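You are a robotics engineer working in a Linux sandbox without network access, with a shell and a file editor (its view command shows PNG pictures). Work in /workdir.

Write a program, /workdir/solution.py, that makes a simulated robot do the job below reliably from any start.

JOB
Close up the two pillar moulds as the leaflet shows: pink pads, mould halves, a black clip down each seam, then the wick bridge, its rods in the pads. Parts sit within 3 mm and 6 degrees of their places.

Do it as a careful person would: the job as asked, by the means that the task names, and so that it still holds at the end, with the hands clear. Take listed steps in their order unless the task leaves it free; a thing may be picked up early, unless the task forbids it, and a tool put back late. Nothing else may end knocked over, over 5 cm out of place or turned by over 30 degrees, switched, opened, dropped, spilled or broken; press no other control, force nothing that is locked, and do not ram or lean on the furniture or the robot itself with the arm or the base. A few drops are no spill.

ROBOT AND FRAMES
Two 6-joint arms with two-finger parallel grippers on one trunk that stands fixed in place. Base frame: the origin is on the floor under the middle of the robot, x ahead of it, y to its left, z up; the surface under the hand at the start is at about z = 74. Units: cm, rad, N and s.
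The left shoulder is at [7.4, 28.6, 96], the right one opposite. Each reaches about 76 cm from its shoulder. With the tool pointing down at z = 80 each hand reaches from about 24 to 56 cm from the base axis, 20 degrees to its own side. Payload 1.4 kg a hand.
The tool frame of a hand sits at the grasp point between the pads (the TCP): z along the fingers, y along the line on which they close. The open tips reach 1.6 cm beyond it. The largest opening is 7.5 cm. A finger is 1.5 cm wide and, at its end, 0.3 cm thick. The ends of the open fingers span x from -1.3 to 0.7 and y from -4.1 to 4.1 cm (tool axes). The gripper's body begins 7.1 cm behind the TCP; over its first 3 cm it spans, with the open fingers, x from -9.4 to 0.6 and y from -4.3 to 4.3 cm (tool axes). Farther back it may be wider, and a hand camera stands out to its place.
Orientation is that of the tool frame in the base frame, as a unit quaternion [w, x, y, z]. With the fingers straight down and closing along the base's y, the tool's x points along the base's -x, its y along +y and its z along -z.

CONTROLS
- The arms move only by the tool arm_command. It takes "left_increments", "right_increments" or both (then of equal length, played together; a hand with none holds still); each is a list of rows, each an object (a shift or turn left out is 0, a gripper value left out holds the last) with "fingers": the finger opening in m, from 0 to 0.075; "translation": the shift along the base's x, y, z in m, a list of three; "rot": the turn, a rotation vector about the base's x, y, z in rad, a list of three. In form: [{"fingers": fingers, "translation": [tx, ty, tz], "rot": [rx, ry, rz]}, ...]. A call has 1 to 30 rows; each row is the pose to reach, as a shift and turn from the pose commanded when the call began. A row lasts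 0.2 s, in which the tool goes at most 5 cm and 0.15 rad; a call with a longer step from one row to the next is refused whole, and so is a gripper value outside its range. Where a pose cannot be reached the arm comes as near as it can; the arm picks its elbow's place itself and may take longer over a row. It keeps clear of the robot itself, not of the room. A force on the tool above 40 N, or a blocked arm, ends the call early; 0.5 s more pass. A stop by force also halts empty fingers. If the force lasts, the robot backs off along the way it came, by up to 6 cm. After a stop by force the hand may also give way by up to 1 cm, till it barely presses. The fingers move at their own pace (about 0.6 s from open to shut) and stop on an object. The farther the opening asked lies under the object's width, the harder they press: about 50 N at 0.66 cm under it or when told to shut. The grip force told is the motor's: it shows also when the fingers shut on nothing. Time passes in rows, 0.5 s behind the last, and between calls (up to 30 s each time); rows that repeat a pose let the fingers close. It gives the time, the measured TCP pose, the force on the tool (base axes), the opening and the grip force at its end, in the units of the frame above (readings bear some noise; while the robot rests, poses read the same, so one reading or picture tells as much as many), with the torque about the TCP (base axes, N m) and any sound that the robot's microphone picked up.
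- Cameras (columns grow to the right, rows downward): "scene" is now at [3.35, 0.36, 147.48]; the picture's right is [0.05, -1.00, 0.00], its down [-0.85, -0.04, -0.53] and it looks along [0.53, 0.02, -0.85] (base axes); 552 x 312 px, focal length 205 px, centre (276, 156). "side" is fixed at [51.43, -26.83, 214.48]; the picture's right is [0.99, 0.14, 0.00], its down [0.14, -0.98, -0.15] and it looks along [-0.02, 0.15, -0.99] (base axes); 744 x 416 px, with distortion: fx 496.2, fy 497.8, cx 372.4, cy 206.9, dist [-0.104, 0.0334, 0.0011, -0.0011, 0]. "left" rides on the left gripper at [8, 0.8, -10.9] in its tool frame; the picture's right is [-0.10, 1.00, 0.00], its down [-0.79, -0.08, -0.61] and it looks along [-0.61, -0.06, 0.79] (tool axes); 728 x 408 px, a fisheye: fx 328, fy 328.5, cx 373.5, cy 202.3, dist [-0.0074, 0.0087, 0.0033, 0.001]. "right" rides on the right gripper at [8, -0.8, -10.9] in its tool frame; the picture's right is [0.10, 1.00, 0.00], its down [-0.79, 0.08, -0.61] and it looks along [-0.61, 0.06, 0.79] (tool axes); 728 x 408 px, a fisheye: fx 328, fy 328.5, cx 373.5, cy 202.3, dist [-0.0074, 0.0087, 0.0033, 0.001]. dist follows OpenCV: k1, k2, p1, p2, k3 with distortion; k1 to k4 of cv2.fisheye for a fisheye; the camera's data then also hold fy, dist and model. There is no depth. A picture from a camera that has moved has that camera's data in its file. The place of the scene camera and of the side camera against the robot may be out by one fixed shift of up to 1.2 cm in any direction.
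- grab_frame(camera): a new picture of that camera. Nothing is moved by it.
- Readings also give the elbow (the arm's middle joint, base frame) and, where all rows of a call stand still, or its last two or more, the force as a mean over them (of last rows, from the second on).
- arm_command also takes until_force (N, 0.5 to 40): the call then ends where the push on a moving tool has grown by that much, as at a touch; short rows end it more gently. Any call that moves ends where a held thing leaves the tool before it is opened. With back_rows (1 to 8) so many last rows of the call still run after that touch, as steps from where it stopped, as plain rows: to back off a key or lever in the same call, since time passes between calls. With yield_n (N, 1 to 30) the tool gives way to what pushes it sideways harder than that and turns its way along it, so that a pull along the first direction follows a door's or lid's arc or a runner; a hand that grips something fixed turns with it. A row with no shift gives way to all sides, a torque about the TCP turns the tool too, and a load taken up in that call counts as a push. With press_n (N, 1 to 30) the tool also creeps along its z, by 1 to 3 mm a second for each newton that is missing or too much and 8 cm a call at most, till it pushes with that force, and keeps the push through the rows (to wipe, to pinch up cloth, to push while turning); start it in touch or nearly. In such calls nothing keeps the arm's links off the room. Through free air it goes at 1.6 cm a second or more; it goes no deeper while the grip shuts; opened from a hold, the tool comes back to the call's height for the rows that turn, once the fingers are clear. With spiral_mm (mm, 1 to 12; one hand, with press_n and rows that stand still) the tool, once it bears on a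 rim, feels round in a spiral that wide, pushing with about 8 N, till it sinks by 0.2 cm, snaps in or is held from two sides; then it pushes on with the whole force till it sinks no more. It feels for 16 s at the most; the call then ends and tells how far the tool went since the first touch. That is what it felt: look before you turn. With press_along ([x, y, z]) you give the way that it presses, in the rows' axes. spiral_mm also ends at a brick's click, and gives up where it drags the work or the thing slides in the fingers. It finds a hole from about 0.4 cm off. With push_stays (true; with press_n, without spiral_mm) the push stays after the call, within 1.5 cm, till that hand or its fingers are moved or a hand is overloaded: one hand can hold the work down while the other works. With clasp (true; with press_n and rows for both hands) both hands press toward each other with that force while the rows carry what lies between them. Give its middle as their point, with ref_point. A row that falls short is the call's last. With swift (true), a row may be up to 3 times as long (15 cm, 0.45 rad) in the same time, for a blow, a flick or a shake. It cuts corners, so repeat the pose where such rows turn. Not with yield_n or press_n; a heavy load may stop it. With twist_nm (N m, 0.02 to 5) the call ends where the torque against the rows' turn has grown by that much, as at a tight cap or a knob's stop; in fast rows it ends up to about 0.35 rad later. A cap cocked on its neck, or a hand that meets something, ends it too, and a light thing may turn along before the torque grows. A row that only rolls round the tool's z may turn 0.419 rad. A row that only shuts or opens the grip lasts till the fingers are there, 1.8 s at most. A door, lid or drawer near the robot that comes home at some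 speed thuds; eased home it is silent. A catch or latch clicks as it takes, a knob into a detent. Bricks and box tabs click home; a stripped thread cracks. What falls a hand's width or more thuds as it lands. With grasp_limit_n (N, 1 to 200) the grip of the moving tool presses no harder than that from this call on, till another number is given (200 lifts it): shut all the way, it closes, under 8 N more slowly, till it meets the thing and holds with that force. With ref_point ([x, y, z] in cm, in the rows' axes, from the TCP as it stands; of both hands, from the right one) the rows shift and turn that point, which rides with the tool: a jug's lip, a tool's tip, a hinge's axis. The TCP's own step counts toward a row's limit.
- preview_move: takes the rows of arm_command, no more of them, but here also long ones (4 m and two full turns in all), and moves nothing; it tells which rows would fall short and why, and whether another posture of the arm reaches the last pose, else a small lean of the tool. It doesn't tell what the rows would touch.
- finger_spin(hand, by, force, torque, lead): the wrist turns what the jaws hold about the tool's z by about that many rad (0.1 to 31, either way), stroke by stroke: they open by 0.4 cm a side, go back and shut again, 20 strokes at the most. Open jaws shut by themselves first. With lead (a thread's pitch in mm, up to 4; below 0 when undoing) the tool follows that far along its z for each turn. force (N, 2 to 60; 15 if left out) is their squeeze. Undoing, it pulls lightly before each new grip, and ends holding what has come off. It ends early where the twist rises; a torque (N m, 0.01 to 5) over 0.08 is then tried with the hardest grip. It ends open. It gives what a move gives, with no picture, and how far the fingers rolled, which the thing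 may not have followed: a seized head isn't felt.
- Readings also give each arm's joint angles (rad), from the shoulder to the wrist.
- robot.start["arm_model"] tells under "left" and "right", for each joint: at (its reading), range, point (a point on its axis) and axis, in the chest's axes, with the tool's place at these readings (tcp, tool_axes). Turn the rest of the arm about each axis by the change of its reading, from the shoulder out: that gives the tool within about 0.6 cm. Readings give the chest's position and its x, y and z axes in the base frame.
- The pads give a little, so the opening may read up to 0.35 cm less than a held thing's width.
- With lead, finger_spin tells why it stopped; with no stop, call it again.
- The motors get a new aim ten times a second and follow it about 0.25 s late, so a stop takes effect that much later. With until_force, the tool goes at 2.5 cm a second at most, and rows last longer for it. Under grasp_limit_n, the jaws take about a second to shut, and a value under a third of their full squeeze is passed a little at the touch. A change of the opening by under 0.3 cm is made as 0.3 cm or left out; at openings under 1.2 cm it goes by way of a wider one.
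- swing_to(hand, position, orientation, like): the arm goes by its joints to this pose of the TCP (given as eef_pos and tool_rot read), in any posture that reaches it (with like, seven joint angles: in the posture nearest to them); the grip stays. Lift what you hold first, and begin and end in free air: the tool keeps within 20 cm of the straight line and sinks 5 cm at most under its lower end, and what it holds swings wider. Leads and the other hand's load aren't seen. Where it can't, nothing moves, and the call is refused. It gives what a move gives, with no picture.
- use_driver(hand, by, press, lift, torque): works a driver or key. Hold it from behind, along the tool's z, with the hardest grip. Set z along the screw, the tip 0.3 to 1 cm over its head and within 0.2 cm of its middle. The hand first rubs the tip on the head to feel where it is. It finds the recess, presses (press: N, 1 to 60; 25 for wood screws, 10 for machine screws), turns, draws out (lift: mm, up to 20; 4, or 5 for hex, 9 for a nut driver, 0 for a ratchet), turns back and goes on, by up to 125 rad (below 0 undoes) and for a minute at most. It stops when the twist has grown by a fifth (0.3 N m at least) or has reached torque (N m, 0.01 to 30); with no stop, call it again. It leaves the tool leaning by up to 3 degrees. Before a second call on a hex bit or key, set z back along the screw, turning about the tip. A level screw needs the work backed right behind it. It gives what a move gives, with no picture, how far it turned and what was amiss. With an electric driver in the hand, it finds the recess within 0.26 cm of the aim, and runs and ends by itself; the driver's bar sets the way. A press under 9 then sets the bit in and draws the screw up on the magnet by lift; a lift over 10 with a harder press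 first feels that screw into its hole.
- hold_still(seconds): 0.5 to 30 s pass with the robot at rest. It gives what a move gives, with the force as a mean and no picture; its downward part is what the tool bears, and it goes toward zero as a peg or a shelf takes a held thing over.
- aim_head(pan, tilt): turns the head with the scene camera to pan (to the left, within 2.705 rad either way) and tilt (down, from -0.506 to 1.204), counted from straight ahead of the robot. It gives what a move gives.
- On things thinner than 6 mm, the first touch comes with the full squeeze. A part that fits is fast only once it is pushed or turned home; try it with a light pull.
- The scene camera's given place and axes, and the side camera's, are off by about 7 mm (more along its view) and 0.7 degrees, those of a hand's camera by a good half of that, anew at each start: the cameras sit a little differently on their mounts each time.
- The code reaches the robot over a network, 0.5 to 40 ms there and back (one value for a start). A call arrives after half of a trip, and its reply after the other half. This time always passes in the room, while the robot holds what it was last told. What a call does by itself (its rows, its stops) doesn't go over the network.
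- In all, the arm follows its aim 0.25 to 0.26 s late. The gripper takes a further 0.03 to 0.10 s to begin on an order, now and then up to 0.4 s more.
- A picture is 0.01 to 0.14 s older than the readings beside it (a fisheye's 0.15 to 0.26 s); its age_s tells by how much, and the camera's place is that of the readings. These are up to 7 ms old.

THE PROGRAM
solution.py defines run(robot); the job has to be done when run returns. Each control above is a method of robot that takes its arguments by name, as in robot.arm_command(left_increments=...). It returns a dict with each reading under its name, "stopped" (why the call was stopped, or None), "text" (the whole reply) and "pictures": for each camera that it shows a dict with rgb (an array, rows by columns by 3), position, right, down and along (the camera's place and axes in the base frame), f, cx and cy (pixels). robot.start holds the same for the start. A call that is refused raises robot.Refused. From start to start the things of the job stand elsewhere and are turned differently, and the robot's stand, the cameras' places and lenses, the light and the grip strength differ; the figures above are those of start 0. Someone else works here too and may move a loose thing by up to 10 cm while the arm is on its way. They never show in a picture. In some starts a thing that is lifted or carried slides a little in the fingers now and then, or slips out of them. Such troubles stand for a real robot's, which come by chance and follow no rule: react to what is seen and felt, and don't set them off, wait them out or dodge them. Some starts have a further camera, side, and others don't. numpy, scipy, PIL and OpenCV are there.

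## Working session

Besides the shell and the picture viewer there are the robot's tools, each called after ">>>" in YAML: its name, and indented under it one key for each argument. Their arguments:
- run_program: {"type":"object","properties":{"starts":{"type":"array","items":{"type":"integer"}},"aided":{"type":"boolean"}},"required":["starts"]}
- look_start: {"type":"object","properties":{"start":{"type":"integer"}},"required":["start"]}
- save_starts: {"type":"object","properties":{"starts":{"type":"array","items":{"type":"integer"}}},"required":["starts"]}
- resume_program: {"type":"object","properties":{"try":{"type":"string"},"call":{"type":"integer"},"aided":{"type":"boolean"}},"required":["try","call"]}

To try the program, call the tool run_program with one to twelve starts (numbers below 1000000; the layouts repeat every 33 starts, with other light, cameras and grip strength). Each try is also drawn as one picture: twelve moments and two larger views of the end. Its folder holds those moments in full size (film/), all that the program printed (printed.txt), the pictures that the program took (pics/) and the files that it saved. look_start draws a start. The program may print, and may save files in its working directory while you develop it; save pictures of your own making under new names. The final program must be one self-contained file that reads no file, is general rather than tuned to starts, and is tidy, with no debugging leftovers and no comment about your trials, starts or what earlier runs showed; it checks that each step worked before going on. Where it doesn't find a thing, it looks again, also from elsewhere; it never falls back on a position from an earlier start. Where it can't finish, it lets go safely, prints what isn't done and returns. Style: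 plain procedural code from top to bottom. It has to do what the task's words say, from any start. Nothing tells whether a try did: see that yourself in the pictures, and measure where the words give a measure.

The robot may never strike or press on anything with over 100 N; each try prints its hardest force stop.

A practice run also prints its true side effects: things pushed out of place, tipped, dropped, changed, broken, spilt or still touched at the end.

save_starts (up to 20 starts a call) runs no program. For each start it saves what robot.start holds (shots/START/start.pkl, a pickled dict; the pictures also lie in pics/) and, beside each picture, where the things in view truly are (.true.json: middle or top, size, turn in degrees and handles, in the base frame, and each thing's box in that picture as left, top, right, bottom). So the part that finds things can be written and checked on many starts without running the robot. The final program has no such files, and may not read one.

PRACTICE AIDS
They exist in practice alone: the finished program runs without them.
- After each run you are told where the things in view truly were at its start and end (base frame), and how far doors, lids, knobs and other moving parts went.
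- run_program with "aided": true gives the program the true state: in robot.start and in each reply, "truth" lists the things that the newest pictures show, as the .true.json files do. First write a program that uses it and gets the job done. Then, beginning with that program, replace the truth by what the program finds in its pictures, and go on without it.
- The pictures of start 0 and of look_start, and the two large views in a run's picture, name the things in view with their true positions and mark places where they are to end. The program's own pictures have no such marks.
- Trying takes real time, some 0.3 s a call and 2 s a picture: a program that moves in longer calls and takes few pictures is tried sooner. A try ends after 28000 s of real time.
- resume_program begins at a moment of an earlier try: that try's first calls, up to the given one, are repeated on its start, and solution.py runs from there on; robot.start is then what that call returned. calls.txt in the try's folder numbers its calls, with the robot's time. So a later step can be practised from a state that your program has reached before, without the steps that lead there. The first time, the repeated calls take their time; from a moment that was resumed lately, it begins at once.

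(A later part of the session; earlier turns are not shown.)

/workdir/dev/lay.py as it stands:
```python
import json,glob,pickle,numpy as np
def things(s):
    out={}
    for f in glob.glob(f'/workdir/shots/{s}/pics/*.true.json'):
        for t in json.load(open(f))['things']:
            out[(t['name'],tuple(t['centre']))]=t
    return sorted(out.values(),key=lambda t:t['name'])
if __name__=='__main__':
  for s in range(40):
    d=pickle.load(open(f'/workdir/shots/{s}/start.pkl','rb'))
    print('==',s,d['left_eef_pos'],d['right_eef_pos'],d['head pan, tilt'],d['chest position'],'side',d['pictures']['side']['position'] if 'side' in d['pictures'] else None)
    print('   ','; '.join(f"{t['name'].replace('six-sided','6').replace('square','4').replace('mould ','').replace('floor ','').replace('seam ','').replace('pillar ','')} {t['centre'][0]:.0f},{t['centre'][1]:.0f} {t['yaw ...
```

```bash
cd /workdir/dev; cat src/6_track.py src/7_motion.py
```

```text
# ---------------------------------------------------------------- keeping track from picture to picture

UNREST, SEAT_PLAY = spread(0.02, 0.002, 0.01, 0.2), spread(0.07, 0.03, 0.7, 1.2)
# A camera's error has a steady part, a part due to offsets in the joints' readings, and a rest that changes as they move.
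HAND_ERRORS = spread(0.7, 0.7, 1, 1), spread(0.6 * DEG, 0.6 * DEG, 2.5, 2.5), spread(0.35, 0.35, 0.9, 0.9)
HEAD_ERRORS = spread(0.6, 0.6, 1.7, 1.7), np.eye(6), spread(0.08, 0.08, 0.23, 0.23)
ALONG_PADS = np.outer(*[[2.5, 1, 2.5, 1, 2.5, 1]] * 2)     # widens a held thing's play in the ways that it can slide


def allow_for_motion(eye, joints, effects, unrest=0.0):
    """Carry a camera's error over to these joints, whose offsets have these effects on it."""
    kept = np.exp(-np.linalg.norm(joints - eye["joints"]) / 0.6 - unrest)
    causes = [eye, eye["steady"], eye["offsets"]]
    blend = np.c_[kept * np.eye(6), (1 - kept) * np.eye(6), effects - kept * eye["effects"]]
    mix = np.eye(len(WORLD["cov"]))
    mix[np.ix_(rows_of([eye]), rows_of(causes))] = blend
    WORLD["cov"] = mix @ WORLD["cov"] @ mix.T
    loosen(eye, (1 - kept ** 2) * eye["unsteady"])
    error = blend @ np.concatenate([as_step(cause["T"]) for cause in causes])
    eye.update(T=pose(error[:3], error[3:]), joints=joints, effects=effects)


def fit_all(view, shown, expected):
    """Fit the edges of the shown bodies together. Returns the covariance that results."""
    for reaches in ((12, 8, 5), (4, 3, 2)):
        marks = visible_marks(view, shown)
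        cov = fine_fit(view, marks, WORLD["bodies"], expected, WORLD["cov"], reaches)
    grade(view, marks, shown)
    return cov


def doubtful(body):
    return body["seen"] >= 12 and body["agrees"] < 0.5


def forget(thing):
    """Count a thing as lost. If a part is lost at the same spot again, it may be lying down."""
    middle = middle_of(thing)
    relocate(thing, place(thing), np.eye(6))
    thing.update(state="lost", seat=None, slot=np.zeros(6), kind="unread clip" if thing["kind"] == "clip" else thing["kind"])
    thing["fell"] |= any(kind == thing["kind"] and np.linalg.norm(spot - middle) < 4 for kind, spot in WORLD["refuted"])
    WORLD["refuted"].append((thing["kind"], middle))


def plainly_gone(view, thing):
    near = view["eye"] is WORLD["eyes"]["scene"] or pixels_per_cm(view, middle_of(thing)) > 8
    return thing["agrees"] < 0.35 and near and share_in_view(view, thing) > 0.5


def find_nearby(view, thing):
    """Try to fit a loose thing that is not quite where it was thought to be. Tells whether that worked."""
    T, seen, agreed, kept = thing["T"], thing["seen"], thing["agrees"], WORLD["cov"].copy()
    flat = abs(on_support(thing["kind"], T)[2, 3] - T[2, 3]) < 0.2
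    lever = T[:3, 3] - middle_of(thing)
    leeway = spread(0.6, 0.02, 0.1, 8, lever) if flat else spread(0.4, 0.4, 7, 4, lever)
    loosen(thing, leeway)
    rough_fit(view, visible_marks(view, [thing]), thing)
    try_pose(view, thing, thing["T"], leeway / 4)
    TRACE("nearby", thing["kind"], thing["number"], thing["state"], seen, round(agreed, 2), thing["seen"], round(thing["agrees"], 2), np.round(apart(T, thing["T"]), 2))
    if thing["seen"] > max(15, 0.6 * seen) and thing["agrees"] > max(0.65, agreed + 0.2):
        return True
    WORLD["cov"] = kept
    thing.update(T=T, seen=seen, agrees=agreed)
    return False


def follow_slide(view, thing, slides, turns, leeway):
    """See whether a held or just seated thing matches the picture clearly better when slid down or turned so far."""
    T, first, grades = thing["T"], thing["first rest"], {name: thing[name] for name in ("seen", "agrees", "creases")}
    starts = [pose(-slide * frame_of(thing)[2, :3]) @ first for slide in slides]
    starts += [turned_about(first, PINCH, turn) for turn in turns]
    matches = [(match_of(thing) + 0.1, T, grades)]
    for start in starts if grades["agrees"] < 0.92 else ():
        score, slid = try_pose(view, thing, start, leeway * thing["play"])
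        enough = thing["seen"] >= 15 and thing["seen"] * thing["agrees"] > 0.77 * grades["seen"] * grades["agrees"]
        if enough and thing["agrees"] > grades["agrees"] + 0.06:
            matches.append((score, slid, {name: thing[name] for name in grades}))
    score, slid, grades = max(matches, key=lambda match: match[0])
    thing.update(T=slid, **grades)
    if slid is not T:
        TRACE("slid", thing["kind"], round(matches[0][0] - 0.1, 2), round(score, 2), thing["seen"], (step_between(thing["rest"], slid) * np.repeat([10, 1 / DEG], 3)).round(1))
        thing["rest"] = slid


def track(view):
    """Bring all poses in line with a picture, and forget loose things that are plainly not where they were."""
    eye, expected = view["eye"], [body["T"] for body in WORLD["bodies"]]
    in_hand = [body for body in solids() if rides_on(body, eye)][-1:]
    shown = [body for body in solids() if body["kind"] != "fingers" and body["state"] != "held"] + in_hand
    shown += [thing for thing in things("held") if thing["offered"] and not rides_on(thing, eye)]
    marks = visible_marks(view, shown)
    for body in [eye] + in_hand:
        rough_fit(view, marks, body)
    cov = fit_all(view, shown, expected)
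    misfits = [body for body in shown if doubtful(body) and body["state"] != "fixed"]
    if misfits:
        sound = [body for body in shown if not any(body is misfit for misfit in misfits)]
        fit_all(view, sound, expected)
        for thing in (thing for thing in misfits if thing["state"] == "loose"):
            if find_nearby(view, thing):
                sound.append(thing)
            elif plainly_gone(view, thing):
                TRACE("forget", thing["kind"], thing["number"])
                forget(thing)
            expected[thing["number"]] = thing["T"]
        cov = fit_all(view, sound, expected)
    WORLD["cov"] = cov
    for thing in things("held"):
        if rides_on(thing, eye) or thing["offered"]:
            may_droop = thing["kind"] == "bridge" or thing["fell"]
            caught_askew = family(thing["kind"]) == "half" and thing["parent"]["opening"] > WALL + 0.05
            turns = [axis * angle * DEG for axis, likely in ((Y, may_droop), (Z, caught_askew)) if likely
                     for angle in (-10, -5, 5, 10)]
            follow_slide(view, thing, (0, 0.3, 0.6, 0.9), turns, ALONG_PADS)


def probe_light(view, points):
    """The brightness at those rows of points that the picture shows; nothing if they look too close together."""
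    pixels = project(view, points)
    across, along = pixels[0, -1] - pixels[0, 0], pixels[-1, 0] - pixels[0, 0]
    rows = unhidden(view, points.reshape(-1, 3), 0.15).reshape(len(points), -1).all(1)
    if rows.sum() < 4 or abs(np.linalg.det([across, along])) < 6 * np.linalg.norm([across, along], axis=1).max():
        return None
    return np.log(sample(view["linear"], pixels[rows]).sum(2) + 0.003) / 2


def end_contrasts(view, thing):
    """How much the brightness varies over the middle of a part's top and of its foot; nan for an end that isn't seen."""
    top = 2 * shape_of(thing)["middle"][2]
    end = np.array([[[x, y, top] for y in np.linspace(-0.65, 0.65, 5)] for x in np.linspace(-0.65, 0.65, 5)])
    lights = [probe_light(view, apply(place(thing) @ flip, end)) for flip in (np.eye(4), upended(thing["kind"]))]
    return np.array([np.nan if light is None else np.ptp(light) for light in lights])


def read_pad(view, pad):
    """Tell which way up a fallen pad is by the hole in its top."""
    top, foot = end_contrasts(view, pad)
    TRACE("hole", top, foot)
    if top < 0.35 or foot > 0.45:
        pad["T"] = pad["T"] @ upended(pad["kind"])


def read_clip(view, clip):
    """Weigh which side of a clip has the slot, a black stripe down its middle, and which of its ends is closed."""
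    side = np.array([[[-0.97, y, z] for y in (-0.68, -0.15, 0.15, 0.68)] for z in np.linspace(1.5, 3.7, 7)])
    quarters, T, votes = [pose(turn=Z * turn * np.pi / 2) for turn in range(4)], place(clip), np.zeros(6)
    steep = abs(unit(camera_of(view)[:3, 3] - middle_of(clip)) @ T[:3, 2]) > 0.87
    for number, quarter in enumerate(quarters):
        light = probe_light(view, apply(T @ quarter, side))
        if light is not None:
            stripe = np.median(light[:, [0, 3]].min(1) - light[:, 1:3].min(1))
            votes[number] = 2 * (stripe > 0.5) - (np.median(np.ptp(light[:, 1:3], axis=1)) + abs(stripe) < 0.25 and not steep)
    if clip["fell"]:
        contrasts = end_contrasts(view, clip)
        votes[4:] = 1.0 * (contrasts > 0.7) - (contrasts < 0.4)
    TRACE("stripe", clip["number"], votes, clip["slot"])
    slot = clip["slot"] = np.clip(clip["slot"] + votes, -1, 3)
    second, first = np.argsort(slot[:4])[-2:]
    if slot[first] > slot[second] and (slot[4] != slot[5] or not clip["fell"]):
        turn = quarters[first] @ (upended("clip") if slot[4] > slot[5] else np.eye(4))
        clip.update(kind="clip", T=clip["T"] @ turn, slot=np.array([slot[first], -1, -1, -1, -1, 0]))
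    else:
        clip["kind"] = "unread clip"


def square_up(view, clip):
    """A clip looks much the same in other turns about its length; keep the one that matches best."""
    T = clip["T"]
    matches = [(match_of(clip) + 0.05, T)]
    matches += [try_pose(view, clip, T @ pose(turn=Z * turn * DEG), spread(0.2, 0.02, 0.1, 8)) for turn in (-30, 30, 45)]
    clip["T"] = max(matches, key=lambda match: match[0])[1]
    grade(view, visible_marks(view, [clip]), [clip])
    if apart(T, clip["T"])[1] > 15 * DEG:
        TRACE("squared", clip["number"], [round(match[0], 2) for match in matches])
        loosen(clip, spread(0.1, 0, 0, 4))
        clip.update(kind="unread clip", slot=np.zeros(6))


def check_still_seated(thing):
    """Forget a seated part when two pictures that show the base well, and should show the part, do not."""
    if thing["seen"] > 12 * min(shape_of(thing)["radius"], 6) and WORLD["base"]["agrees"] > 0.6:
        thing["strikes"] += 1
    if thing["seen"] > 12 and thing["agrees"] > 0.25:
        thing["strikes"] = 0
    if thing["strikes"] > 1:
        TRACE("unseated", thing["seat"])
        thing.update(fell=True, strikes=0)
        forget(thing)


def reconsider(view, thing):
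    """Look for a loose thing that matches only so-so as if it were lost, and take a clearly better pose for it."""
    T, grades = thing["T"], {name: thing[name] for name in ("seen", "agrees", "creases")}
    thing["state"] = "lost"
    score, other = best_match(view, thing)
    thing["state"] = "loose"
    match = try_pose(view, thing, other, spread(0.1, 0.03, 0.1, 1))[0]
    distance, angle = apart(T, other)
    TRACE("reconsider", thing["kind"], thing["number"], grades["seen"], round(match_of(grades), 2), thing["seen"], round(match, 2), round(score, 2), round(distance, 1), round(angle / DEG))
    if score > CLEAR_MATCH and match > match_of(grades) + 0.1 and distance < 15:
        relocate(thing, other, spread(1.5, 0.03, 0.1, 8))
    else:
        thing.update(T=T, **grades)


def given_pose(picture):
    return pose_from_axes(*(picture[name] for name in ("position", "right", "down", "along")))


def take_in(camera, picture):
    """Learn what a picture tells."""
    eye = WORLD["eyes"][camera]
    eye["reading"] = given_pose(picture) @ inverse(eye["mount"])
    allow_for_motion(eye, eye["joints"], eye["effects"], 0.05)
    for thing in things("loose"):
        loosen(thing, UNREST)
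    for thing in things("held", "seated", "stored"):
        relocate(thing, frame_of(thing) @ thing["rest"], thing["play"], thing["parent"])
    view = make_view(picture, eye)
    track(view)
    if search(view):
        track(view)
    for clip in things("loose"):
        if clip["kind"].endswith("clip") and clip["seen"] > 25:
            if clip["agrees"] < 0.88 and abs(clip["T"][2, 2]) > 0.9:
                square_up(view, clip)
            if clip["agrees"] > 0.7:
                read_clip(view, clip)
    for thing in things("loose") if camera in SIDE else ():
        if thing["fell"]:
            if family(thing["kind"]) == "pad" and match_of(thing) > 0.7 and pixels_per_cm(view, middle_of(thing)) > 9:
                read_pad(view, thing)
        elif family(thing["kind"]) in ("pad", "half") and thing["seen"] > 40 and thing["agrees"] < 0.88:
            reconsider(view, thing)
    for thing in things("seated"):
        check_still_seated(thing)
    return view


def look(camera):
    return take_in(camera, WORLD["robot"].grab_frame(camera=camera)["pictures"][camera])
# ---------------------------------------------------------------- moving the arms

PINCH = np.array([0.2, 0.0, 1.0])     # the middle of the fingers' hold, in tool axes
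CARRY_LEVEL = TABLE + 13.5
PARKED = {hand: np.array([0.8 * side, -0.25, 1.9, 1.2, 0, 0]) for hand, side in SIDE.items()}
LEANS = np.array(sorted(np.arange(-30, 70, 0.25), key=abs)) * DEG
WIND_UP = np.array([0.012, -0.018, -0.016, 0.032, 0.028, 0.018])
# The outermost points of a shut gripper, the four of the fingertips first, each with its share of the opening.
GRIPPER_CORNERS = np.array([[x, side * y, z, side * share] for x, y, z, share in (
    (0.7, 0.2, 1.6, 0.5), (-0.3, 0.2, 1.6, 0.5), (-10.0, 4.7, -5.7, 0.15), (1.0, 4.7, -6.6, 0.2),
    (8.7, 2.2, -9.8, 0), (10.2, 2.2, -11.7, 0)) for side in (-1, 1)])


class Setback(Exception):
    """A step did not work; the part is to be looked for and tried again."""


def note(reply):
    """Keep the readings of a reply."""
    for hand, arm in WORLD["arms"].items():
        turn = Rotation.from_quat(np.roll(reply[hand + "_tool_rot"], -1)).as_rotvec()
        arm["eye"]["reading"] = pose(reply[hand + "_eef_pos"], turn)
        arm["fingers"]["opening"] = max(reply[hand + "_gripper_width"], 0)
        joints = solve_arm(hand, arm["eye"]["reading"])[0]
        allow_for_motion(arm["eye"], joints, joint_effects(hand, joints))
    allow_for_motion(WORLD["eyes"]["scene"], np.array(reply["head pan, tilt"]), np.zeros((6, 6)))


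def finger_pose(hand):
    return place(WORLD["arms"][hand]["fingers"])


def held_by(hand):
    return next((thing for thing in things("held") if thing["parent"] is WORLD["arms"][hand]["fingers"]), None)


def arm_errors(hand):
    """The offsets of an arm's joints, and the fingers' pose against the tool's pose once these are allowed for."""
    eye = WORLD["eyes"][hand]
    offsets = as_step(eye["offsets"]["T"])
    return offsets, inverse(tool_pose(hand, eye["joints"] + offsets)) @ finger_pose(hand)


def joints_for(hand, poses):
    """The joints' readings at which the fingers truly have these poses, and the room left to the arm's limits."""
    offsets, rest = arm_errors(hand)
    return solve_arm(hand, poses @ inverse(rest), offsets)


def fingers_at(hand, joints):
    offsets, rest = arm_errors(hand)
    return tool_pose(hand, joints + offsets) @ rest


def play(hand, commands, opening=None):
    """Command these poses, one a row."""
    arm = WORLD["arms"][hand]
    for first in range(0, len(commands), 22):
        chunk = commands[first:first + 22]
        steps = [step_between(arm["command"], T) for T in chunk]
        grip = {} if opening is None else {"fingers": float(opening) / 100}
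        rows = [{"translation": (step[:3] / 100).tolist(), "rot": step[3:].tolist(), **grip} for step in steps]
        reply = WORLD["robot"].arm_command(**{hand + "_increments": rows})
        note(reply)
        arm["command"] = arm["eye"]["reading"] if reply["stopped"] else chunk[-1]
        if reply["stopped"]:
            raise Setback(reply["stopped"])


def rows_along(hand, nodes, speed=4.0):
    """Rows that lead from the present command through these commands, beginning and ending gently."""
    nodes = [WORLD["arms"][hand]["command"]] + list(nodes)
    steps = np.array([step_between(a, b) for a, b in zip(nodes, nodes[1:])])
    elbow_way = 16 * abs(np.diff(solve_arm(hand, np.array(nodes))[0][:, 2]))
    ways = np.maximum(np.linalg.norm(steps[:, :3], axis=1), elbow_way)
    lengths = np.maximum(ways / speed, np.linalg.norm(steps[:, 3:], axis=1) / 0.135)
    ends = np.r_[0, np.cumsum(lengths + 1e-6)]
    count = int(np.ceil(ends[-1])) + 2
    pace = np.minimum(np.minimum(np.arange(count), np.arange(count)[::-1]) + 1, 3)
    marks = np.interp(np.cumsum(pace) / pace.sum() * ends[-1], ends, np.arange(len(nodes))) - 1e-9
    return [nudged(nodes[int(mark)], steps[int(mark)] * (mark % 1)) for mark in marks]


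def command_for(hand, goal):
    """The command that should take the fingers to a pose close by, the arm trailing it as it does now."""
    return nudged(WORLD["arms"][hand]["command"], step_between(finger_pose(hand), goal))


def glide(hand, goal, speed=1.0):
    rows = rows_along(hand, [command_for(hand, goal)], speed)
    play(hand, rows + rows[-1:])


def lagging(hand):
    distance, angle = apart(WORLD["arms"][hand]["command"], WORLD["arms"][hand]["eye"]["reading"])
    return distance > 1.8 or angle > 4 * DEG


def ease_off(hand):
    """Stop pushing, and stay put. If the arm still lags then, the robot has given up a command by itself."""
    arm = WORLD["arms"][hand]
    play(hand, rows_along(hand, [arm["eye"]["reading"]], 1.0))
    if lagging(hand):
        TRACE("resync", apart(arm["command"], arm["eye"]["reading"]))
        arm["command"] = arm["eye"]["reading"]


def steer(hand, goal):
    """Come down on a pose close by, every joint arriving from the same side each time, so that its slack repeats."""
    joints = solve_arm(hand, command_for(hand, within_reach(hand, goal)))[0]
    way = [tool_pose(hand, np.clip(joints + share * WIND_UP, JOINT_LOW, JOINT_HIGH)) for share in (1, 0.6, 0.3, 0.1, 0, 0)]
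    play(hand, rows_along(hand, way[:1], 2.0) + way)
    lag = step_between(way[-1], WORLD["arms"][hand]["eye"]["reading"])[:3]
    if lag[2] > 1.5 or np.linalg.norm(lag) > 2.5:
        ease_off(hand)
        raise Setback("the hand meets something")


def set_fingers(hand, opening):
    play(hand, [WORLD["arms"][hand]["command"]] * 3, opening)


def corners_along(axis, poses, openings):
    """One coordinate of the gripper's corners, for each pose of the fingers."""
    rows = poses[..., axis, :]
    return rows[..., :3] @ GRIPPER_CORNERS[:, :3].T + rows[..., 3:] + (rows[..., 1] * openings)[..., None] * GRIPPER_CORNERS[:, 3]


def lowest_point(hand, T):
    """The height of the lowest point of the gripper and its load, with the fingers at this pose."""
    thing, lowest = held_by(hand), corners_along(2, T, 7.5).min()
    return min(lowest, underside(thing["kind"], T @ thing["T"])) if thing else lowest


def first_in_reach(hand, poses):
    return poses[np.minimum(joints_for(hand, np.asarray(poses))[1], 0).argmax()]


def within_reach(hand, T):
    """This pose of the fingers, leaned about the foot of their load no more than the arm needs."""
    thing = held_by(hand)
    pivot = apply(T, thing["T"][:3, 3] if thing else PINCH)
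    axis = unit(np.cross(apply(T, -WRIST_TO_TCP) - SHOULDER[hand], Z))
    leaned = np.tile(pose(pivot), (len(LEANS), 1, 1))
    leaned[:, :3, :3] = Rotation.from_rotvec(np.outer(LEANS, axis)).as_matrix()
    return first_in_reach(hand, leaned @ pose(-pivot) @ T)


def upward(T):
    """The way up from a pose. Close to the robot's stand it slants away from that."""
    return unit(Z + X * np.clip((STAND_FRONT + 5 - T[0, 3]) / 4, 0, 0.7))


def way_out(thing, T):
    """The direction in which open fingers at this pose leave a part: along a mould's wall, else up in their own plane."""
    if thing["kind"].startswith("half"):
        return place(thing)[:3, 2]
    return unit(upward(T) - upward(T) @ T[:3, 1] * T[:3, 1] - abs(T[2, 1]) * 3 * T[:3, 2])


def way_up(hand, T):
    """Poses of the fingers from T straight up to where all is clear of the things on the table."""
    way, lift = [within_reach(hand, T)], 0
    while lowest_point(hand, way[-1]) < CARRY_LEVEL and lift < 25:
        lift += min(1.5, CARRY_LEVEL + 0.2 - lowest_point(hand, way[-1]))
        way.append(within_reach(hand, raised(T, lift)))
    return way


def travel(hand, goal, opening=None):
    """Take the fingers up, across and down to a pose."""
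    up, down = way_up(hand, finger_pose(hand)), way_up(hand, goal)[::-1]
    ends = np.clip(joints_for(hand, np.array([up[-1], down[0]]))[0], JOINT_LOW, JOINT_HIGH)
    across = [way_up(hand, fingers_at(hand, joints))[-1] for joints in np.linspace(*ends, 14)[1:-1]]
    way = joints_for(hand, np.array(up[1:] + across + down))[0]
    rows = rows_along(hand, [tool_pose(hand, joints) for joints in way])
    play(hand, rows + rows[-1:], opening)
    if lagging(hand):
        TRACE("lagging", apart(WORLD["arms"][hand]["command"], WORLD["arms"][hand]["eye"]["reading"]))
        ease_off(hand)


def park(hand):
    """Take an arm out of the other's way and out of the head's view."""
    goal = fingers_at(hand, PARKED[hand])
    if apart(finger_pose(hand), goal)[0] > 4:
        travel(hand, goal)
```

```bash
cd /workdir/dev; cat src/5_search.py; cat build.py; cat ev2.sh; ls /workdir; ls /workdir/runs 2>/dev/null | tail -30
```

```text
# ---------------------------------------------------------------- searching a picture for things

GROUND = np.stack(np.meshgrid(np.arange(20.0, 100), np.arange(-80.0, 80), [TABLE], indexing="ij"), -1)[:, :, 0]
CLEAR_MATCH = 0.77


def table_region(view, covered):
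    """Which points of GROUND the head's picture shows as table, the covered pixels counting as such."""
    bare = view["bare"] | cv2.dilate(np.uint8(covered), np.ones((5, 5)))
    pixels = project(view, GROUND)
    table = sample(cv2.medianBlur(bare, 5), pixels, cv2.INTER_NEAREST) * in_picture(view, pixels, 0)
    _, labels, stats, _ = cv2.connectedComponentsWithStats(cv2.morphologyEx(table, cv2.MORPH_OPEN, np.ones((5, 5))))
    return labels == 1 + np.argmax(np.r_[stats[1:, 4], 0])


def in_work_area(point):
    return 13 < point[0] < 85 and abs(point[1]) < 75


def expected_colours(view, above=0.0):
    """For each pixel, the colour of the known body that it should show, if that lies above this height."""
    grid = np.stack(np.meshgrid(*(np.arange(1.5, count, 4) for count in view["size"])), -1)
    rays = rays_of(view, grid).reshape(-1, 3)
    depth, colour, _ = cast(view, rays)
    colour[apply(camera_of(view), rays * depth[:, None])[:, 2] < above] = BACKGROUND
    colour = np.where(in_picture(view, grid, 0), colour.reshape(grid.shape[:2]), UNMODELLED).astype(np.uint8)
    return cv2.erode(cv2.resize(colour, tuple(view["size"]), interpolation=cv2.INTER_NEAREST), np.ones((5, 5)))


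def clues_for(view, kind):
    """For each colour of a lost thing, how much each pixel speaks for or against its being there. Rods are thin and grey."""
    expected, clues = expected_colours(view), {}
    open_ground = expected_colours(view, TABLE + PLATE_TOP + 0.1) == BACKGROUND
    for colour in set(SHAPES[kind]["colours"]):
        fits = stray = view["colours"][colour]
        if colour == UNMODELLED:
            stray = 1.5 * cv2.dilate(cv2.morphologyEx(fits, cv2.MORPH_TOPHAT, np.ones((11, 11))), np.ones((3, 3)))
        unexplained = (expected != colour) & (expected != UNMODELLED)
        clues[colour] = np.float32(stray * unexplained - (1 - fits) * (0.1 + 0.5 * open_ground))
    return clues


def stray_patches(view, kind, clues):
    """The patches (left, top, width, height, area) that could show a lost thing, each with its spot on the table."""
    shape, patches = SHAPES[kind], []
    for patch in cv2.connectedComponentsWithStats(np.uint8(clues[shape["colours"][0]] > 0.1))[2][1:]:
        if patch[4] > 10:
            spot = on_level(view, patch[:2] + patch[2:4] / 2, TABLE + min(shape["middle"][2], 3))
            radius = shape["radius"] * pixels_per_cm(view, spot)
            if 0.08 < patch[4] / radius ** 2 < 8 and patch[2:4].max() > 0.7 * radius and in_work_area(spot):
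                patches.append((patch, spot))
    return patches


def silhouette(view, shape, T, centre, scale, border=32):
    """A small picture of the shape's colour numbers round this pixel."""
    T = inverse(camera_of(view)) @ T
    quads = apply(T, shape["quads"])
    shown = np.flatnonzero((shape["normals"] @ T[:3, :3].T * quads[:, 0]).sum(1) < 0)
    shown = shown[np.argsort(-shape["colours"][shown])]
    corners = np.round(((lens(view, quads[shown]) - centre) * scale + border) * 16).astype(np.int32)
    canvas = np.full((2 * border + 1, 2 * border + 1), BACKGROUND, np.uint8)
    for quad, colour in zip(corners, shape["colours"][shown]):
        cv2.fillConvexPoly(canvas, quad, int(colour), shift=4)
    return canvas


def crops_round(view, clues, centre, scale, borders):
    """The clues round a pixel, so scaled, and the pixels that they are taken from."""
    grid = centre + np.stack(np.meshgrid(*(np.arange(-border, border + 1) for border in borders)), -1) / scale
    return {colour: sample(image, grid) * in_picture(view, grid, 0) for colour, image in clues.items()}, grid


def standing_at(view, kind, yaw, pixel):
    """The pose in which a thing, so turned, stands on the table with its middle at this pixel."""
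    middle = SHAPES[kind]["middle"]
    return pose(on_level(view, pixel, TABLE + middle[2]), Z * yaw) @ pose(-middle)


def likely_poses(view, kind, clues, patch):
    """The upright poses whose silhouettes best cover a patch, with how well they do."""
    shape, centre, circle = SHAPES[kind], patch[:2] + patch[2:4] / 2, []
    scale = 26 / shape["radius"] / pixels_per_cm(view, on_level(view, centre, TABLE + shape["middle"][2]))
    crops, grid = crops_round(view, clues, centre, scale, (patch[2:4] * scale / 2).astype(int) + 38)
    for yaw in np.arange(0, STANCES[kind][0][1], 7.5) * DEG:
        canvas = silhouette(view, shape, standing_at(view, kind, yaw, centre), centre, scale)
        cover = sum(cv2.matchTemplate(crop, np.float32(canvas == colour), cv2.TM_CCORR)
                    for colour, crop in crops.items() if colour != UNMODELLED)
        _, best, _, corner = cv2.minMaxLoc(cover)
        circle.append((best / scale / np.sqrt(patch[4] * (canvas < UNMODELLED).sum() + 1.0),
                       standing_at(view, kind, yaw, grid[corner[1] + 32, corner[0] + 32])))
    peaks = [entry for i, entry in enumerate(circle)
             if entry[0] >= max(0.15, circle[i - 1][0], circle[(i + 1) % len(circle)][0])]
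    return sorted(peaks, key=lambda entry: -entry[0])[:3]


def unhidden(view, points, slack):
    """Which of these points the picture should show, if what lies this close before them doesn't count."""
    points = apply(inverse(camera_of(view)), points)
    return in_picture(view, lens(view, points)) & (cast(view, unit(points))[0] > np.linalg.norm(points, axis=1) - slack)


def share_in_view(view, thing):
    return unhidden(view, apply(place(thing), shape_of(thing)["corners"]), 2 * shape_of(thing)["radius"]).mean()


def share_on_table(view, body):
    """How much of a body's outline that should stand against the table does so."""
    marks = visible_marks(view, [body])
    outward = 1.0 * (marks["after"] == BACKGROUND) - (marks["before"] == BACKGROUND)
    pixels = project(view, mark_points(marks)) + 3.5 * outward[:, None] * marks["across"]
    return sample(view["bare"], pixels[None, outward != 0]).mean() if abs(outward).sum() > 11 else 0.6


def match_of(body):
    return body["agrees"] * body["seen"] / (body["seen"] + 3) + 0.15 * body["creases"]


def try_pose(view, body, T, cov):
    """Fit one body alone, beginning at this pose. Returns how well it then matches the picture, and its pose."""
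    body["T"] = T
    for reaches in ((8, 5, 3), (3, 2)):
        marks = visible_marks(view, [rider for rider in WORLD["bodies"] if rides_on(rider, body)])
        fine_fit(view, marks, [body], [T], cov, reaches)
    grade(view, marks, [body])
    return match_of(body), body["T"]


def over(point, body):
    """Whether a point lies over a body whose place is known."""
    return body["state"] != "lost" and (abs(apply(inverse(place(body)), point)) < shape_of(body)["half size"])[:2].all()


def credit(view, body, score):
    """A match's score, less if it is half hidden, not on the table, or where a like thing proved not to be."""
    middle, backdrop = middle_of(body), share_on_table(view, body)
    on_table = in_work_area(middle) and (body is WORLD["base"] or not over(middle, WORLD["base"]))
    score *= min(1, share_in_view(view, body) + 0.4) * on_table
    score = score * backdrop + 0.25 if view["eye"] is WORLD["eyes"]["scene"] else score * min(1, backdrop + 0.65)
    refuted = sum(kind == body["kind"] and np.linalg.norm(spot - middle) < 2.5 for kind, spot in WORLD["refuted"])
    return score - 0.04 * min(refuted, 3), body["T"]


def best_match(view, body):
    """The best score and pose for a lost body: where it last was, or standing on a patch that nothing else explains."""
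    kind = "loaded block" if body["kind"] == "block" and things("stored") else body["kind"]
    last, clues, starts = body["T"], clues_for(view, kind), [(0.5, body["T"])]
    for patch, _ in stray_patches(view, kind, clues):
        starts += likely_poses(view, kind, clues, patch)
    body["state"], matches = "loose", []
    for cover, T in starts:
        fit, _ = try_pose(view, body, T, spread(0.5, 0.03, 0.1, 6))
        matches.append(credit(view, body, 0.65 * fit + 0.35 * min(cover, 1)))
    body.update(state="lost", T=last)
    return max(matches, key=lambda match: match[0])


def search(view):
    """Find as many of the lost things as this picture shows clearly."""
    found, hopeless = [], set()
    while True:
        wanted = {body["kind"]: body for body in things("lost") if body["kind"] not in hopeless and not body["fell"]}
        if not wanted:
            return found
        first = next(iter(wanted))
        rivals = [body for kind, body in wanted.items() if kind == first or kind[:3] == first[:3] == "pad"]
        (score, T), body = max(((best_match(view, body), body) for body in rivals), key=lambda pair: pair[0][0])
        TRACE("search", body["kind"], round(score, 2), T[:3, 3].round(1))
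        if score < CLEAR_MATCH:
            hopeless.add(first)
        else:
            set_loose(body, T, spread(1.5, 0.03, 0.1, 8))
            found.append(body)


# ---------------------------------------------------------------- making out how a fallen thing lies
# This takes views from several sides, each with its clues for the thing.

def densest_spot(views, shape, near):
    """The point round this place that has most about it that looks like the shape from all sides."""
    grid = np.moveaxis(np.mgrid[-25:25, -25:25, :24], 0, -1) * 0.6 + [*near[:2], TABLE]
    votes = np.mean([sample(view["clues"][shape["colours"][0]], project(view, grid.reshape(50, -1, 3))) for view in views], 0)
    mass = gaussian_filter(votes.clip(0).reshape(grid.shape[:3]) ** 4, shape["radius"] / 1.5, mode="constant")
    return grid.reshape(-1, 3)[mass.argmax()]


def shifted(kind, T, step):
    """A thing's pose after a step in its own axes, the turns being about its bulk and measured at its ends."""
    bulk = SHAPES[kind]["bulk"]
    sizes = np.ptp(bulk, axis=0) / 2
    return T @ turned_about(pose(step[:3]), bulk.min(0) + sizes, step[3:] / np.sqrt(sizes @ sizes - sizes ** 2))


def uncovered(step, sights, kind, T):
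    """The share of the clues that a thing's silhouettes don't explain after this step; more if it sinks into the table."""
    T = shifted(kind, T, step)
    share = 1 + 0.3 * max(TABLE - 0.2 - underside(kind, T), 0)
    for view, centre, scale, crops, weight in sights:
        canvas = silhouette(view, SHAPES[kind], T, centre, scale, 100)
        share -= weight * sum(crop[canvas == colour].sum() for colour, crop in crops.items())
    return share


def best_covers(views, kind, near):
    """The few poses near a place whose silhouettes best cover the clues, with how well they do."""
    shape, sights = SHAPES[kind], []
    spot = densest_spot(views, shape, near)
    for view in views:
        centre, scale = project(view, spot), 100 / (1.2 * shape["radius"] + 2) / pixels_per_cm(view, spot)
        crops = crops_round(view, view["clues"], centre, scale, (100, 100))[0]
        sights.append((view, centre, scale, crops, 1 / len(views) / (crops[shape["colours"][0]].clip(0).sum() + 100)))
    turns = Rotation.from_quat(np.random.default_rng(0).normal(size=(1000, 4))).as_rotvec()
    poses = [pose(spot, turn) @ pose(-shape["bulk"].mean(0)) for turn in turns]
    covers = [(1 - uncovered(np.zeros(6), sights, kind, T), T) for T in poses]
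    for count, stride in ((60, 1.0), (30, -1.0), (16, 1.0), (8, -0.5), (8, 0.3)):
        covers = sorted(covers, key=lambda cover: -cover[0])[:count]
        for number, (_, T) in enumerate(covers):
            options = {"maxfev": 150, "initial_simplex": stride * np.eye(7, 6)}
            best = minimize(uncovered, np.zeros(6), (sights, kind, T), "Nelder-Mead", options=options)
            covers[number] = 1 - best.fun, shifted(kind, T, best.x)
    return covers
"""build.py [final] | [resume RUN PIC script]  -> /workdir/solution.py"""
import sys,glob,re,pickle,base64,zlib
src=''.join(open(f).read().rstrip('\n')+'\n\n\n' for f in sorted(glob.glob('/workdir/dev/src/*.py'))).rstrip('\n')+'\n'
def calls(run):
    f=open(glob.glob(f'/workdir/runs/{run}/calls.pkl')[0],'rb')
    while True:
        try: yield pickle.load(f)
        except Exception: return
if sys.argv[1:2]==['final']:
    src=re.sub(r'^ *TRACE\(.*\n','',src,flags=re.M)
else:
    src+=open('/workdir/dev/tail.py').read()
    if sys.argv[1:2]==['drops']:
        D=[]
        for a in sys.argv[2:]:
            n,l=a.split('='); st=pickle.load(open(f'/workdir/shots/{n}/start.pkl','rb'))
            D.append((list(st['left_eef_pos'])+list(st['right_eef_pos']),[(x.split(':')[0],float(x.split(':')[1])) for x in l.split(',')]))
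        src+='DROPS=%r\n'%D+open('/workdir/dev/drops.py').read()
    if sys.argv[1:2]==['resume']:
        pics=[c for c in calls(sys.argv[2]) if c['state']]; c=pics[int(sys.argv[3])]
        src+='RESUME=%r\n'%base64.b64encode(zlib.compress(c['state']))+open(sys.argv[4]).read()
        print('resume at call',c['n']-1)
compile(src,'s','exec'); open('/workdir/solution.py','w').write(src); print(src.count('\n'),'lines')
awk -v a=${2:-0} -v b=${3:-9999} '{n=substr($1,2)+0; if(n>=a&&n<=b)print}' /workdir/runs/${1/:/_start}/trace.txt | awk '!(/cover/&&s[$1]++)' | grep "SETBACK\|plan .* \(loose\|stored\)\|cover\|forget\|unseated\|set aside\|seated\|${4:-zzzz}" | sed 's/  */ /g; s/np.float64//g; s/ t[0-9]*\]/]/; s/ loose//; s/SETBACK/!!/; s/ direct [^ ]*//; s/ seat [^ ]*//;s/unread /u/' | uniq | cut -c1-110
dev
pics
runs
shots
solution.py
start0
v
016_start33
016_start41
016_start5
016_start56
016_start6
016_start9
017_start10
017_start11
017_start13
017_start17
017_start19
017_start20
017_start24
017_start27
017_start3
017_start31
017_start34
017_start7
018_start10
018_start11
018_start13
018_start17
018_start19
018_start20
018_start24
018_start27
018_start3
018_start31
018_start34
018_start7
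```

```bash
cd /workdir/dev; bash ev2.sh 018:11 0 700 | head -60; cat /workdir/runs/018_start11/printed.txt | head -30; ls /workdir/runs/018_start11 | head; cat h.py | head -80
```

```text
[8 p2] plan pad6 left tilt 4 extra 0 cost 1.63 pick 0.0 None
[18 p6] !! FORCED drop of pad6 
[18 p6] !! the part slipped out of the fingers 
[34 p13] cover pad6 0.969 58 0.91 [21.8 11.4 75.3] [-0.02 0.02 -1. ]
[46 p17] cover uclip 0.366 26 0.12 [16.8 -1.7 75.3] [-0.09 1. 0.01]
[59 p21] cover uclip 0.502 45 0.3 [ 17.4 -28.4 75.8] [-0.38 0.9 0.23]
[69 p25] cover uclip 0.439 17 0.2 [16.9 -3.7 77.7] [-0.73 0.63 0.26]
[79 p29] cover uclip 0.439 46 0.54 [ 15.9 -27. 75.5] [ 0.03 -0.99 0.1 ]
[91 p34] cover uclip 0.367 56 0.44 [ 60.1 -11.5 80.3] [ 0.09 -0.99 0.07]
[105 p39] cover uclip 0.403 32 0.13 [16.7 0.1 75.3] [-0.06 1. 0.02]
[119 p44] cover uclip 0.162 12 0.13 [37.7 20.3 76.4] [-0.92 0.16 0.35]
[134 p48] cover uclip 0.486 56 0.45 [65.5 19.3 87.8] [-0.24 -0.92 0.31]
[134 p48] plan pad6 right tilt 4 extra 0 cost 1.62 pick 0.0 None
[165 p61] seated pad6 [ 0.1 0.5 0.5 0.1 0.3 -0.1] 49 0.95
[165 p61] plan pad4 right tilt 4 extra 0 cost 1.62 pick 0.0 None
[175 p65] !! FORCED drop of pad4 
[175 p65] !! the part slipped out of the fingers 
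[188 p70] cover pad4 0.949 52 0.96 [38.3 -9.9 77.1] [-0.79 0.61 -0.05]
[204 p75] cover uclip 0.288 0 0.0 [81.8 30.1 77.8] [-0.24 -0.61 0.76]
[217 p79] cover uclip 0.173 38 0.67 [76.2 23.3 75.5] [0.14 0.98 0.1 ]
[230 p83] cover uclip 0.197 47 0.5 [74.3 23.9 77.2] [-0.31 -0.74 0.6 ]
[245 p87] cover uclip 0.454 17 0.21 [ 17.2 -29.1 75.9] [-0.07 -0.96 0.26]
[256 p91] cover uclip 0.002 0 0.0 [ 57. -33.6 85.6] [-0.26 -0.1 0.96]
[266 p95] cover uclip 0.365 56 0.72 [ 61.3 -11. 81.2] [-0.01 0.99 0.1 ]
[288 p103] cover uclip 0.434 56 0.1 [79.5 28.3 82. ] [0.15 0.99 0.08]
[288 p103] plan pad4 right tilt 56 extra 0 cost 6.45 pick 0.2 [ 44. -26.]
[322 p117] seated pad4 [ 0.5 -0.9 0.3 0.1 0.3 0. ] 19 0.81
[322 p117] plan half6 left tilt 8 extra 0.0 cost 0.07 pick 0.0 None
[348 p127] seated half6 [-0.2 -0.4 0.1 -0. -0. 0.3] 109 0.93
[348 p127] plan half4 right tilt 4 extra 0.0 cost 0.0 pick 0.0 None
[376 p137] seated half4 [-0.4 0.7 0. -0.1 -0.5 0.1] 125 0.9
[376 p137] plan half6 left tilt 8 extra 0.0 cost 0.07 pick 0.0 None
[403 p148] seated half6 [ 0.1 -0.2 0.2 -0.3 0. -0.7] 26 0.87
[403 p148] plan half4 right tilt 8 extra 0.0 cost 0.2 pick 0.0 None
[428 p158] seated half4 [-0.3 0.3 0.4 0. -0.5 0.1] 46 0.88
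[428 p158] plan clip right tilt -20 extra 0.0 cost 2.48 pick 0.0 None
[463 p174] seated clip [-0.3 -0. -0. 0. 0.5 -0. ] 2 0.99
[463 p174] plan clip right tilt 4 extra 0.0 cost 1.02 pick 0.0 None
[497 p189] seated clip [ 0.4 0. -1. 0.3 -1.1 -0.2] 15 0.66
[497 p189] plan clip right tilt 4 extra 0.0 cost 2.91 pick 0.0 [ 26. -17.]
[515 p196] plan clip left tilt 4 extra 0.0 cost 0.97 pick 0.0 None
[542 p207] seated clip [-0.6 -0.1 -0.7 -0.3 -2. -0.7] 44 0.91
[553 p211] cover uclip 0.283 26 0.0 [ 15.9 -20.6 78.2] [0.04 0.99 0.17]
[565 p215] cover uclip 0.282 56 0.07 [78.8 23.8 79.9] [0.46 0.84 0.28]
[574 p219] cover uclip 0.278 45 0.46 [81.6 26.7 79.6] [-0.48 -0.64 0.6 ]
[589 p224] cover uclip 0.583 47 0.54 [ 17.9 -28.8 75.7] [ 0.12 -0.97 0.2 ]
[606 p229] cover uclip 0.189 56 0.33 [ 62.4 -11.7 76.3] [-0.22 -0.95 0.22]
[624 p235] cover uclip 0.343 0 0.0 [14.9 0.8 75.4] [-0.56 -0.8 0.2 ]
[641 p240] cover uclip 0.427 24 0.18 [74.5 26. 86.2] [-0.34 -0.65 0.68]
[641 p240] !! no clip is to be seen 
[653 p245] cover uclip 0.316 56 0.38 [77.3 26.4 84.4] [-0.41 -0.6 0.69]
[664 p249] cover uclip 0.39 48 0.38 [82.7 4.8 75.8] [-0.54 -0.77 0.34]
[676 p253] cover uclip 0.409 18 0.85 [81. 8.3 77.7] [ 0.08 -0.56 0.82]
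[689 p257] cover uclip 0.224 56 0.47 [74.4 7. 85.4] [-0.53 -0.74 0.4 ]
six-sided pad: FORCED drop of pad6
six-sided pad: the part slipped out of the fingers
square pad: FORCED drop of pad4
square pad: the part slipped out of the fingers
square mould's outer clip: no clip is to be seen
square mould's outer clip: no clip is to be seen
square mould's outer clip: no grip reaches it
square mould's outer clip: no clip is to be seen
square mould's outer clip: no clip is to be seen
square mould's outer clip: something has been moved
square mould's outer clip: no clip is to be seen
square mould's outer clip: no clip is to be seen
square mould's outer clip: no clip is to be seen
square mould's outer clip: no clip is to be seen
square mould's outer clip: no clip is to be seen
square mould's outer clip: no clip is to be seen
square mould's outer clip: no clip is to be seen
square mould's outer clip: no clip is to be seen
square mould's outer clip: something has been moved
square mould's outer clip: no clip is to be seen
square mould's outer clip: no clip is to be seen
square mould's outer clip: no clip is to be seen
square mould's outer clip: no clip is to be seen
square mould's outer clip: no grip reaches it
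Not done: square mould's outer clip, wick bridge
calls.pkl
calls.txt
film
film.png
pics
printed.txt
solution.py
trace.txt
# dev harness: loads the program's source and gives truth + drawing helpers
import glob,pickle,json,sys,time,traceback
sys.path.insert(0,'/workdir/dev')
QUIET=[False]
def TRACE(*a):
    if not QUIET[0]: print(*a)
def SNAP(*a,**k): pass
for f in sorted(glob.glob('/workdir/dev/src/*.py')): exec(compile(open(f).read(),f,'exec'))
import lay
from mont import mont
np.set_printoptions(suppress=True,linewidth=200,precision=2)
NAMES={'pillar mould base':'base','six-sided floor pad':'pad6','square floor pad':'pad4','six-sided mould half':'half6','square mould half':'half4','seam clip':'clip','wick bridge':'bridge','rod block':'block'}
def truth_poses(ts):
    out=[]
    for t in ts:
        k=NAMES.get(t['name'])
        if k:
            T=pose(t['centre'],Z*t['yaw']*DEG)@pose(-SHAPES[k]['middle'])
            if t['tilt']<3: T[2,3]=t['foot_top_z'][0]
            out.append((k,T))
    return out
@functools.lru_cache(None)
def layout(s):
    ts=lay.things(s%33)
    out=truth_poses(ts)
    if not any(k=='block' for k,_ in out): out.append(('block',on_support('block',[T for k,T in out if k=='bridge'][0])))
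    return out
PERIOD={'pad6':60,'pad4':90,'unread clip':90,'block':180,'loaded block':180,'bridge':180}
def yaw_of(T): return np.degrees(np.arctan2(T[1,0],T[0,0]))
def error_to(body,tr):
    k={'unread clip':'clip','loaded block':'block'}.get(body['kind'],body['kind']); P=place(body)
    T=min((T for kk,T in tr if kk==k),key=lambda T:np.linalg.norm(T[:3,3]-P[:3,3])); p=PERIOD.get(body['kind'],360)
    return P[:3,3]-T[:3,3],(yaw_of(P)-yaw_of(T)+p/2)%p-p/2
def draw(view,scale=2,gamma=0.7,text=None):
    im=(255*(view['picture']['rgb'][:,:,::-1]/255.)**gamma).astype(np.uint8)
    im=cv2.resize(im,None,fx=scale,fy=scale,interpolation=cv2.INTER_CUBIC)
    m=visible_marks(view,[b for b in solids()])
    if len(m['owner']):
        px=project(view,mark_points(m)); off,found=find_edges(view,m,px,2.5)
        for p,o,f,ol in zip(px,off,found,m['outline']):
            c=((0,255,0) if ol else (255,255,0)) if f and abs(o)<1 else (0,255,255) if f else (0,0,255) if ol else (255,0,255)
            cv2.circle(im,tuple(np.round(((p+.5)*scale-.5)*16).astype(int)),12,c,-1,cv2.LINE_AA,4)
    if view['picture'].get('model')=='fisheye': im=im[::-1,::-1].copy()
    if text: cv2.putText(im,text,(4,16),0,0.55,(0,255,255),1,cv2.LINE_AA)
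    return im
def classmap(view):
    cols=np.array([(180,180,0),(0,128,255),(180,80,255),(60,160,200),(255,255,255)],float)
    im=np.clip(np.stack(view['colours'],-1)@cols,0,255).astype(np.uint8)
    return im[::-1,::-1].copy() if view['picture'].get('model')=='fisheye' else im
def calls(run):
    f=open(sorted(glob.glob(f'/workdir/runs/{run}/calls.pkl')+glob.glob(f'/workdir/runs/{run}_*/calls.pkl'))[0],'rb'); out=[]
    while True:
        try: out.append(pickle.load(f))
        except Exception: return out
def runname(r): return r.replace(':','_start')
def pics(run): return [c for c in calls(runname(run)) if c['state']]
def restore(c):
    WORLD.clear(); WORLD.update(pickle.loads(c['state']))
    WORLD.setdefault('refuted',[]); WORLD.setdefault('tried poses',[]); WORLD.setdefault('block',[b for b in WORLD['bodies'] if b['kind']=='block'][0])
    for b in WORLD['bodies']:
        for k,v in {'fell':False,'offered':False,'begun':False,'detour':False,'set aside':False,'seat':None,'bad grips':[],'strikes':0,'hints':[],'slot':np.zeros(6)}.items(): b.setdefault(k,v)
        if 'rest' in b: b.setdefault('first rest',b['rest'])
        if 'slot' in b and len(b['slot'])==4: b['slot']=np.zeros(6) if b['kind']!='clip' else np.array([0,-1,-1,-1,-1,0.])
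    upgrade()
def upgrade():
    for cam,e in WORLD['eyes'].items():
        if 'offsets' not in e:
            e['offsets']=add_body('error',np.eye(4),HAND_ERRORS[1])
            e['joints']=solve_arm(cam,e['reading'])[0] if cam in SIDE else e['joints']
            e['effects']=joint_effects(cam,e['joints']) if cam in SIDE else np.zeros((6,6))
def replay(c):
    restore(c); cam=c['kw']['camera']
    return take_in(cam,c['reply']['pictures'][cam])
```

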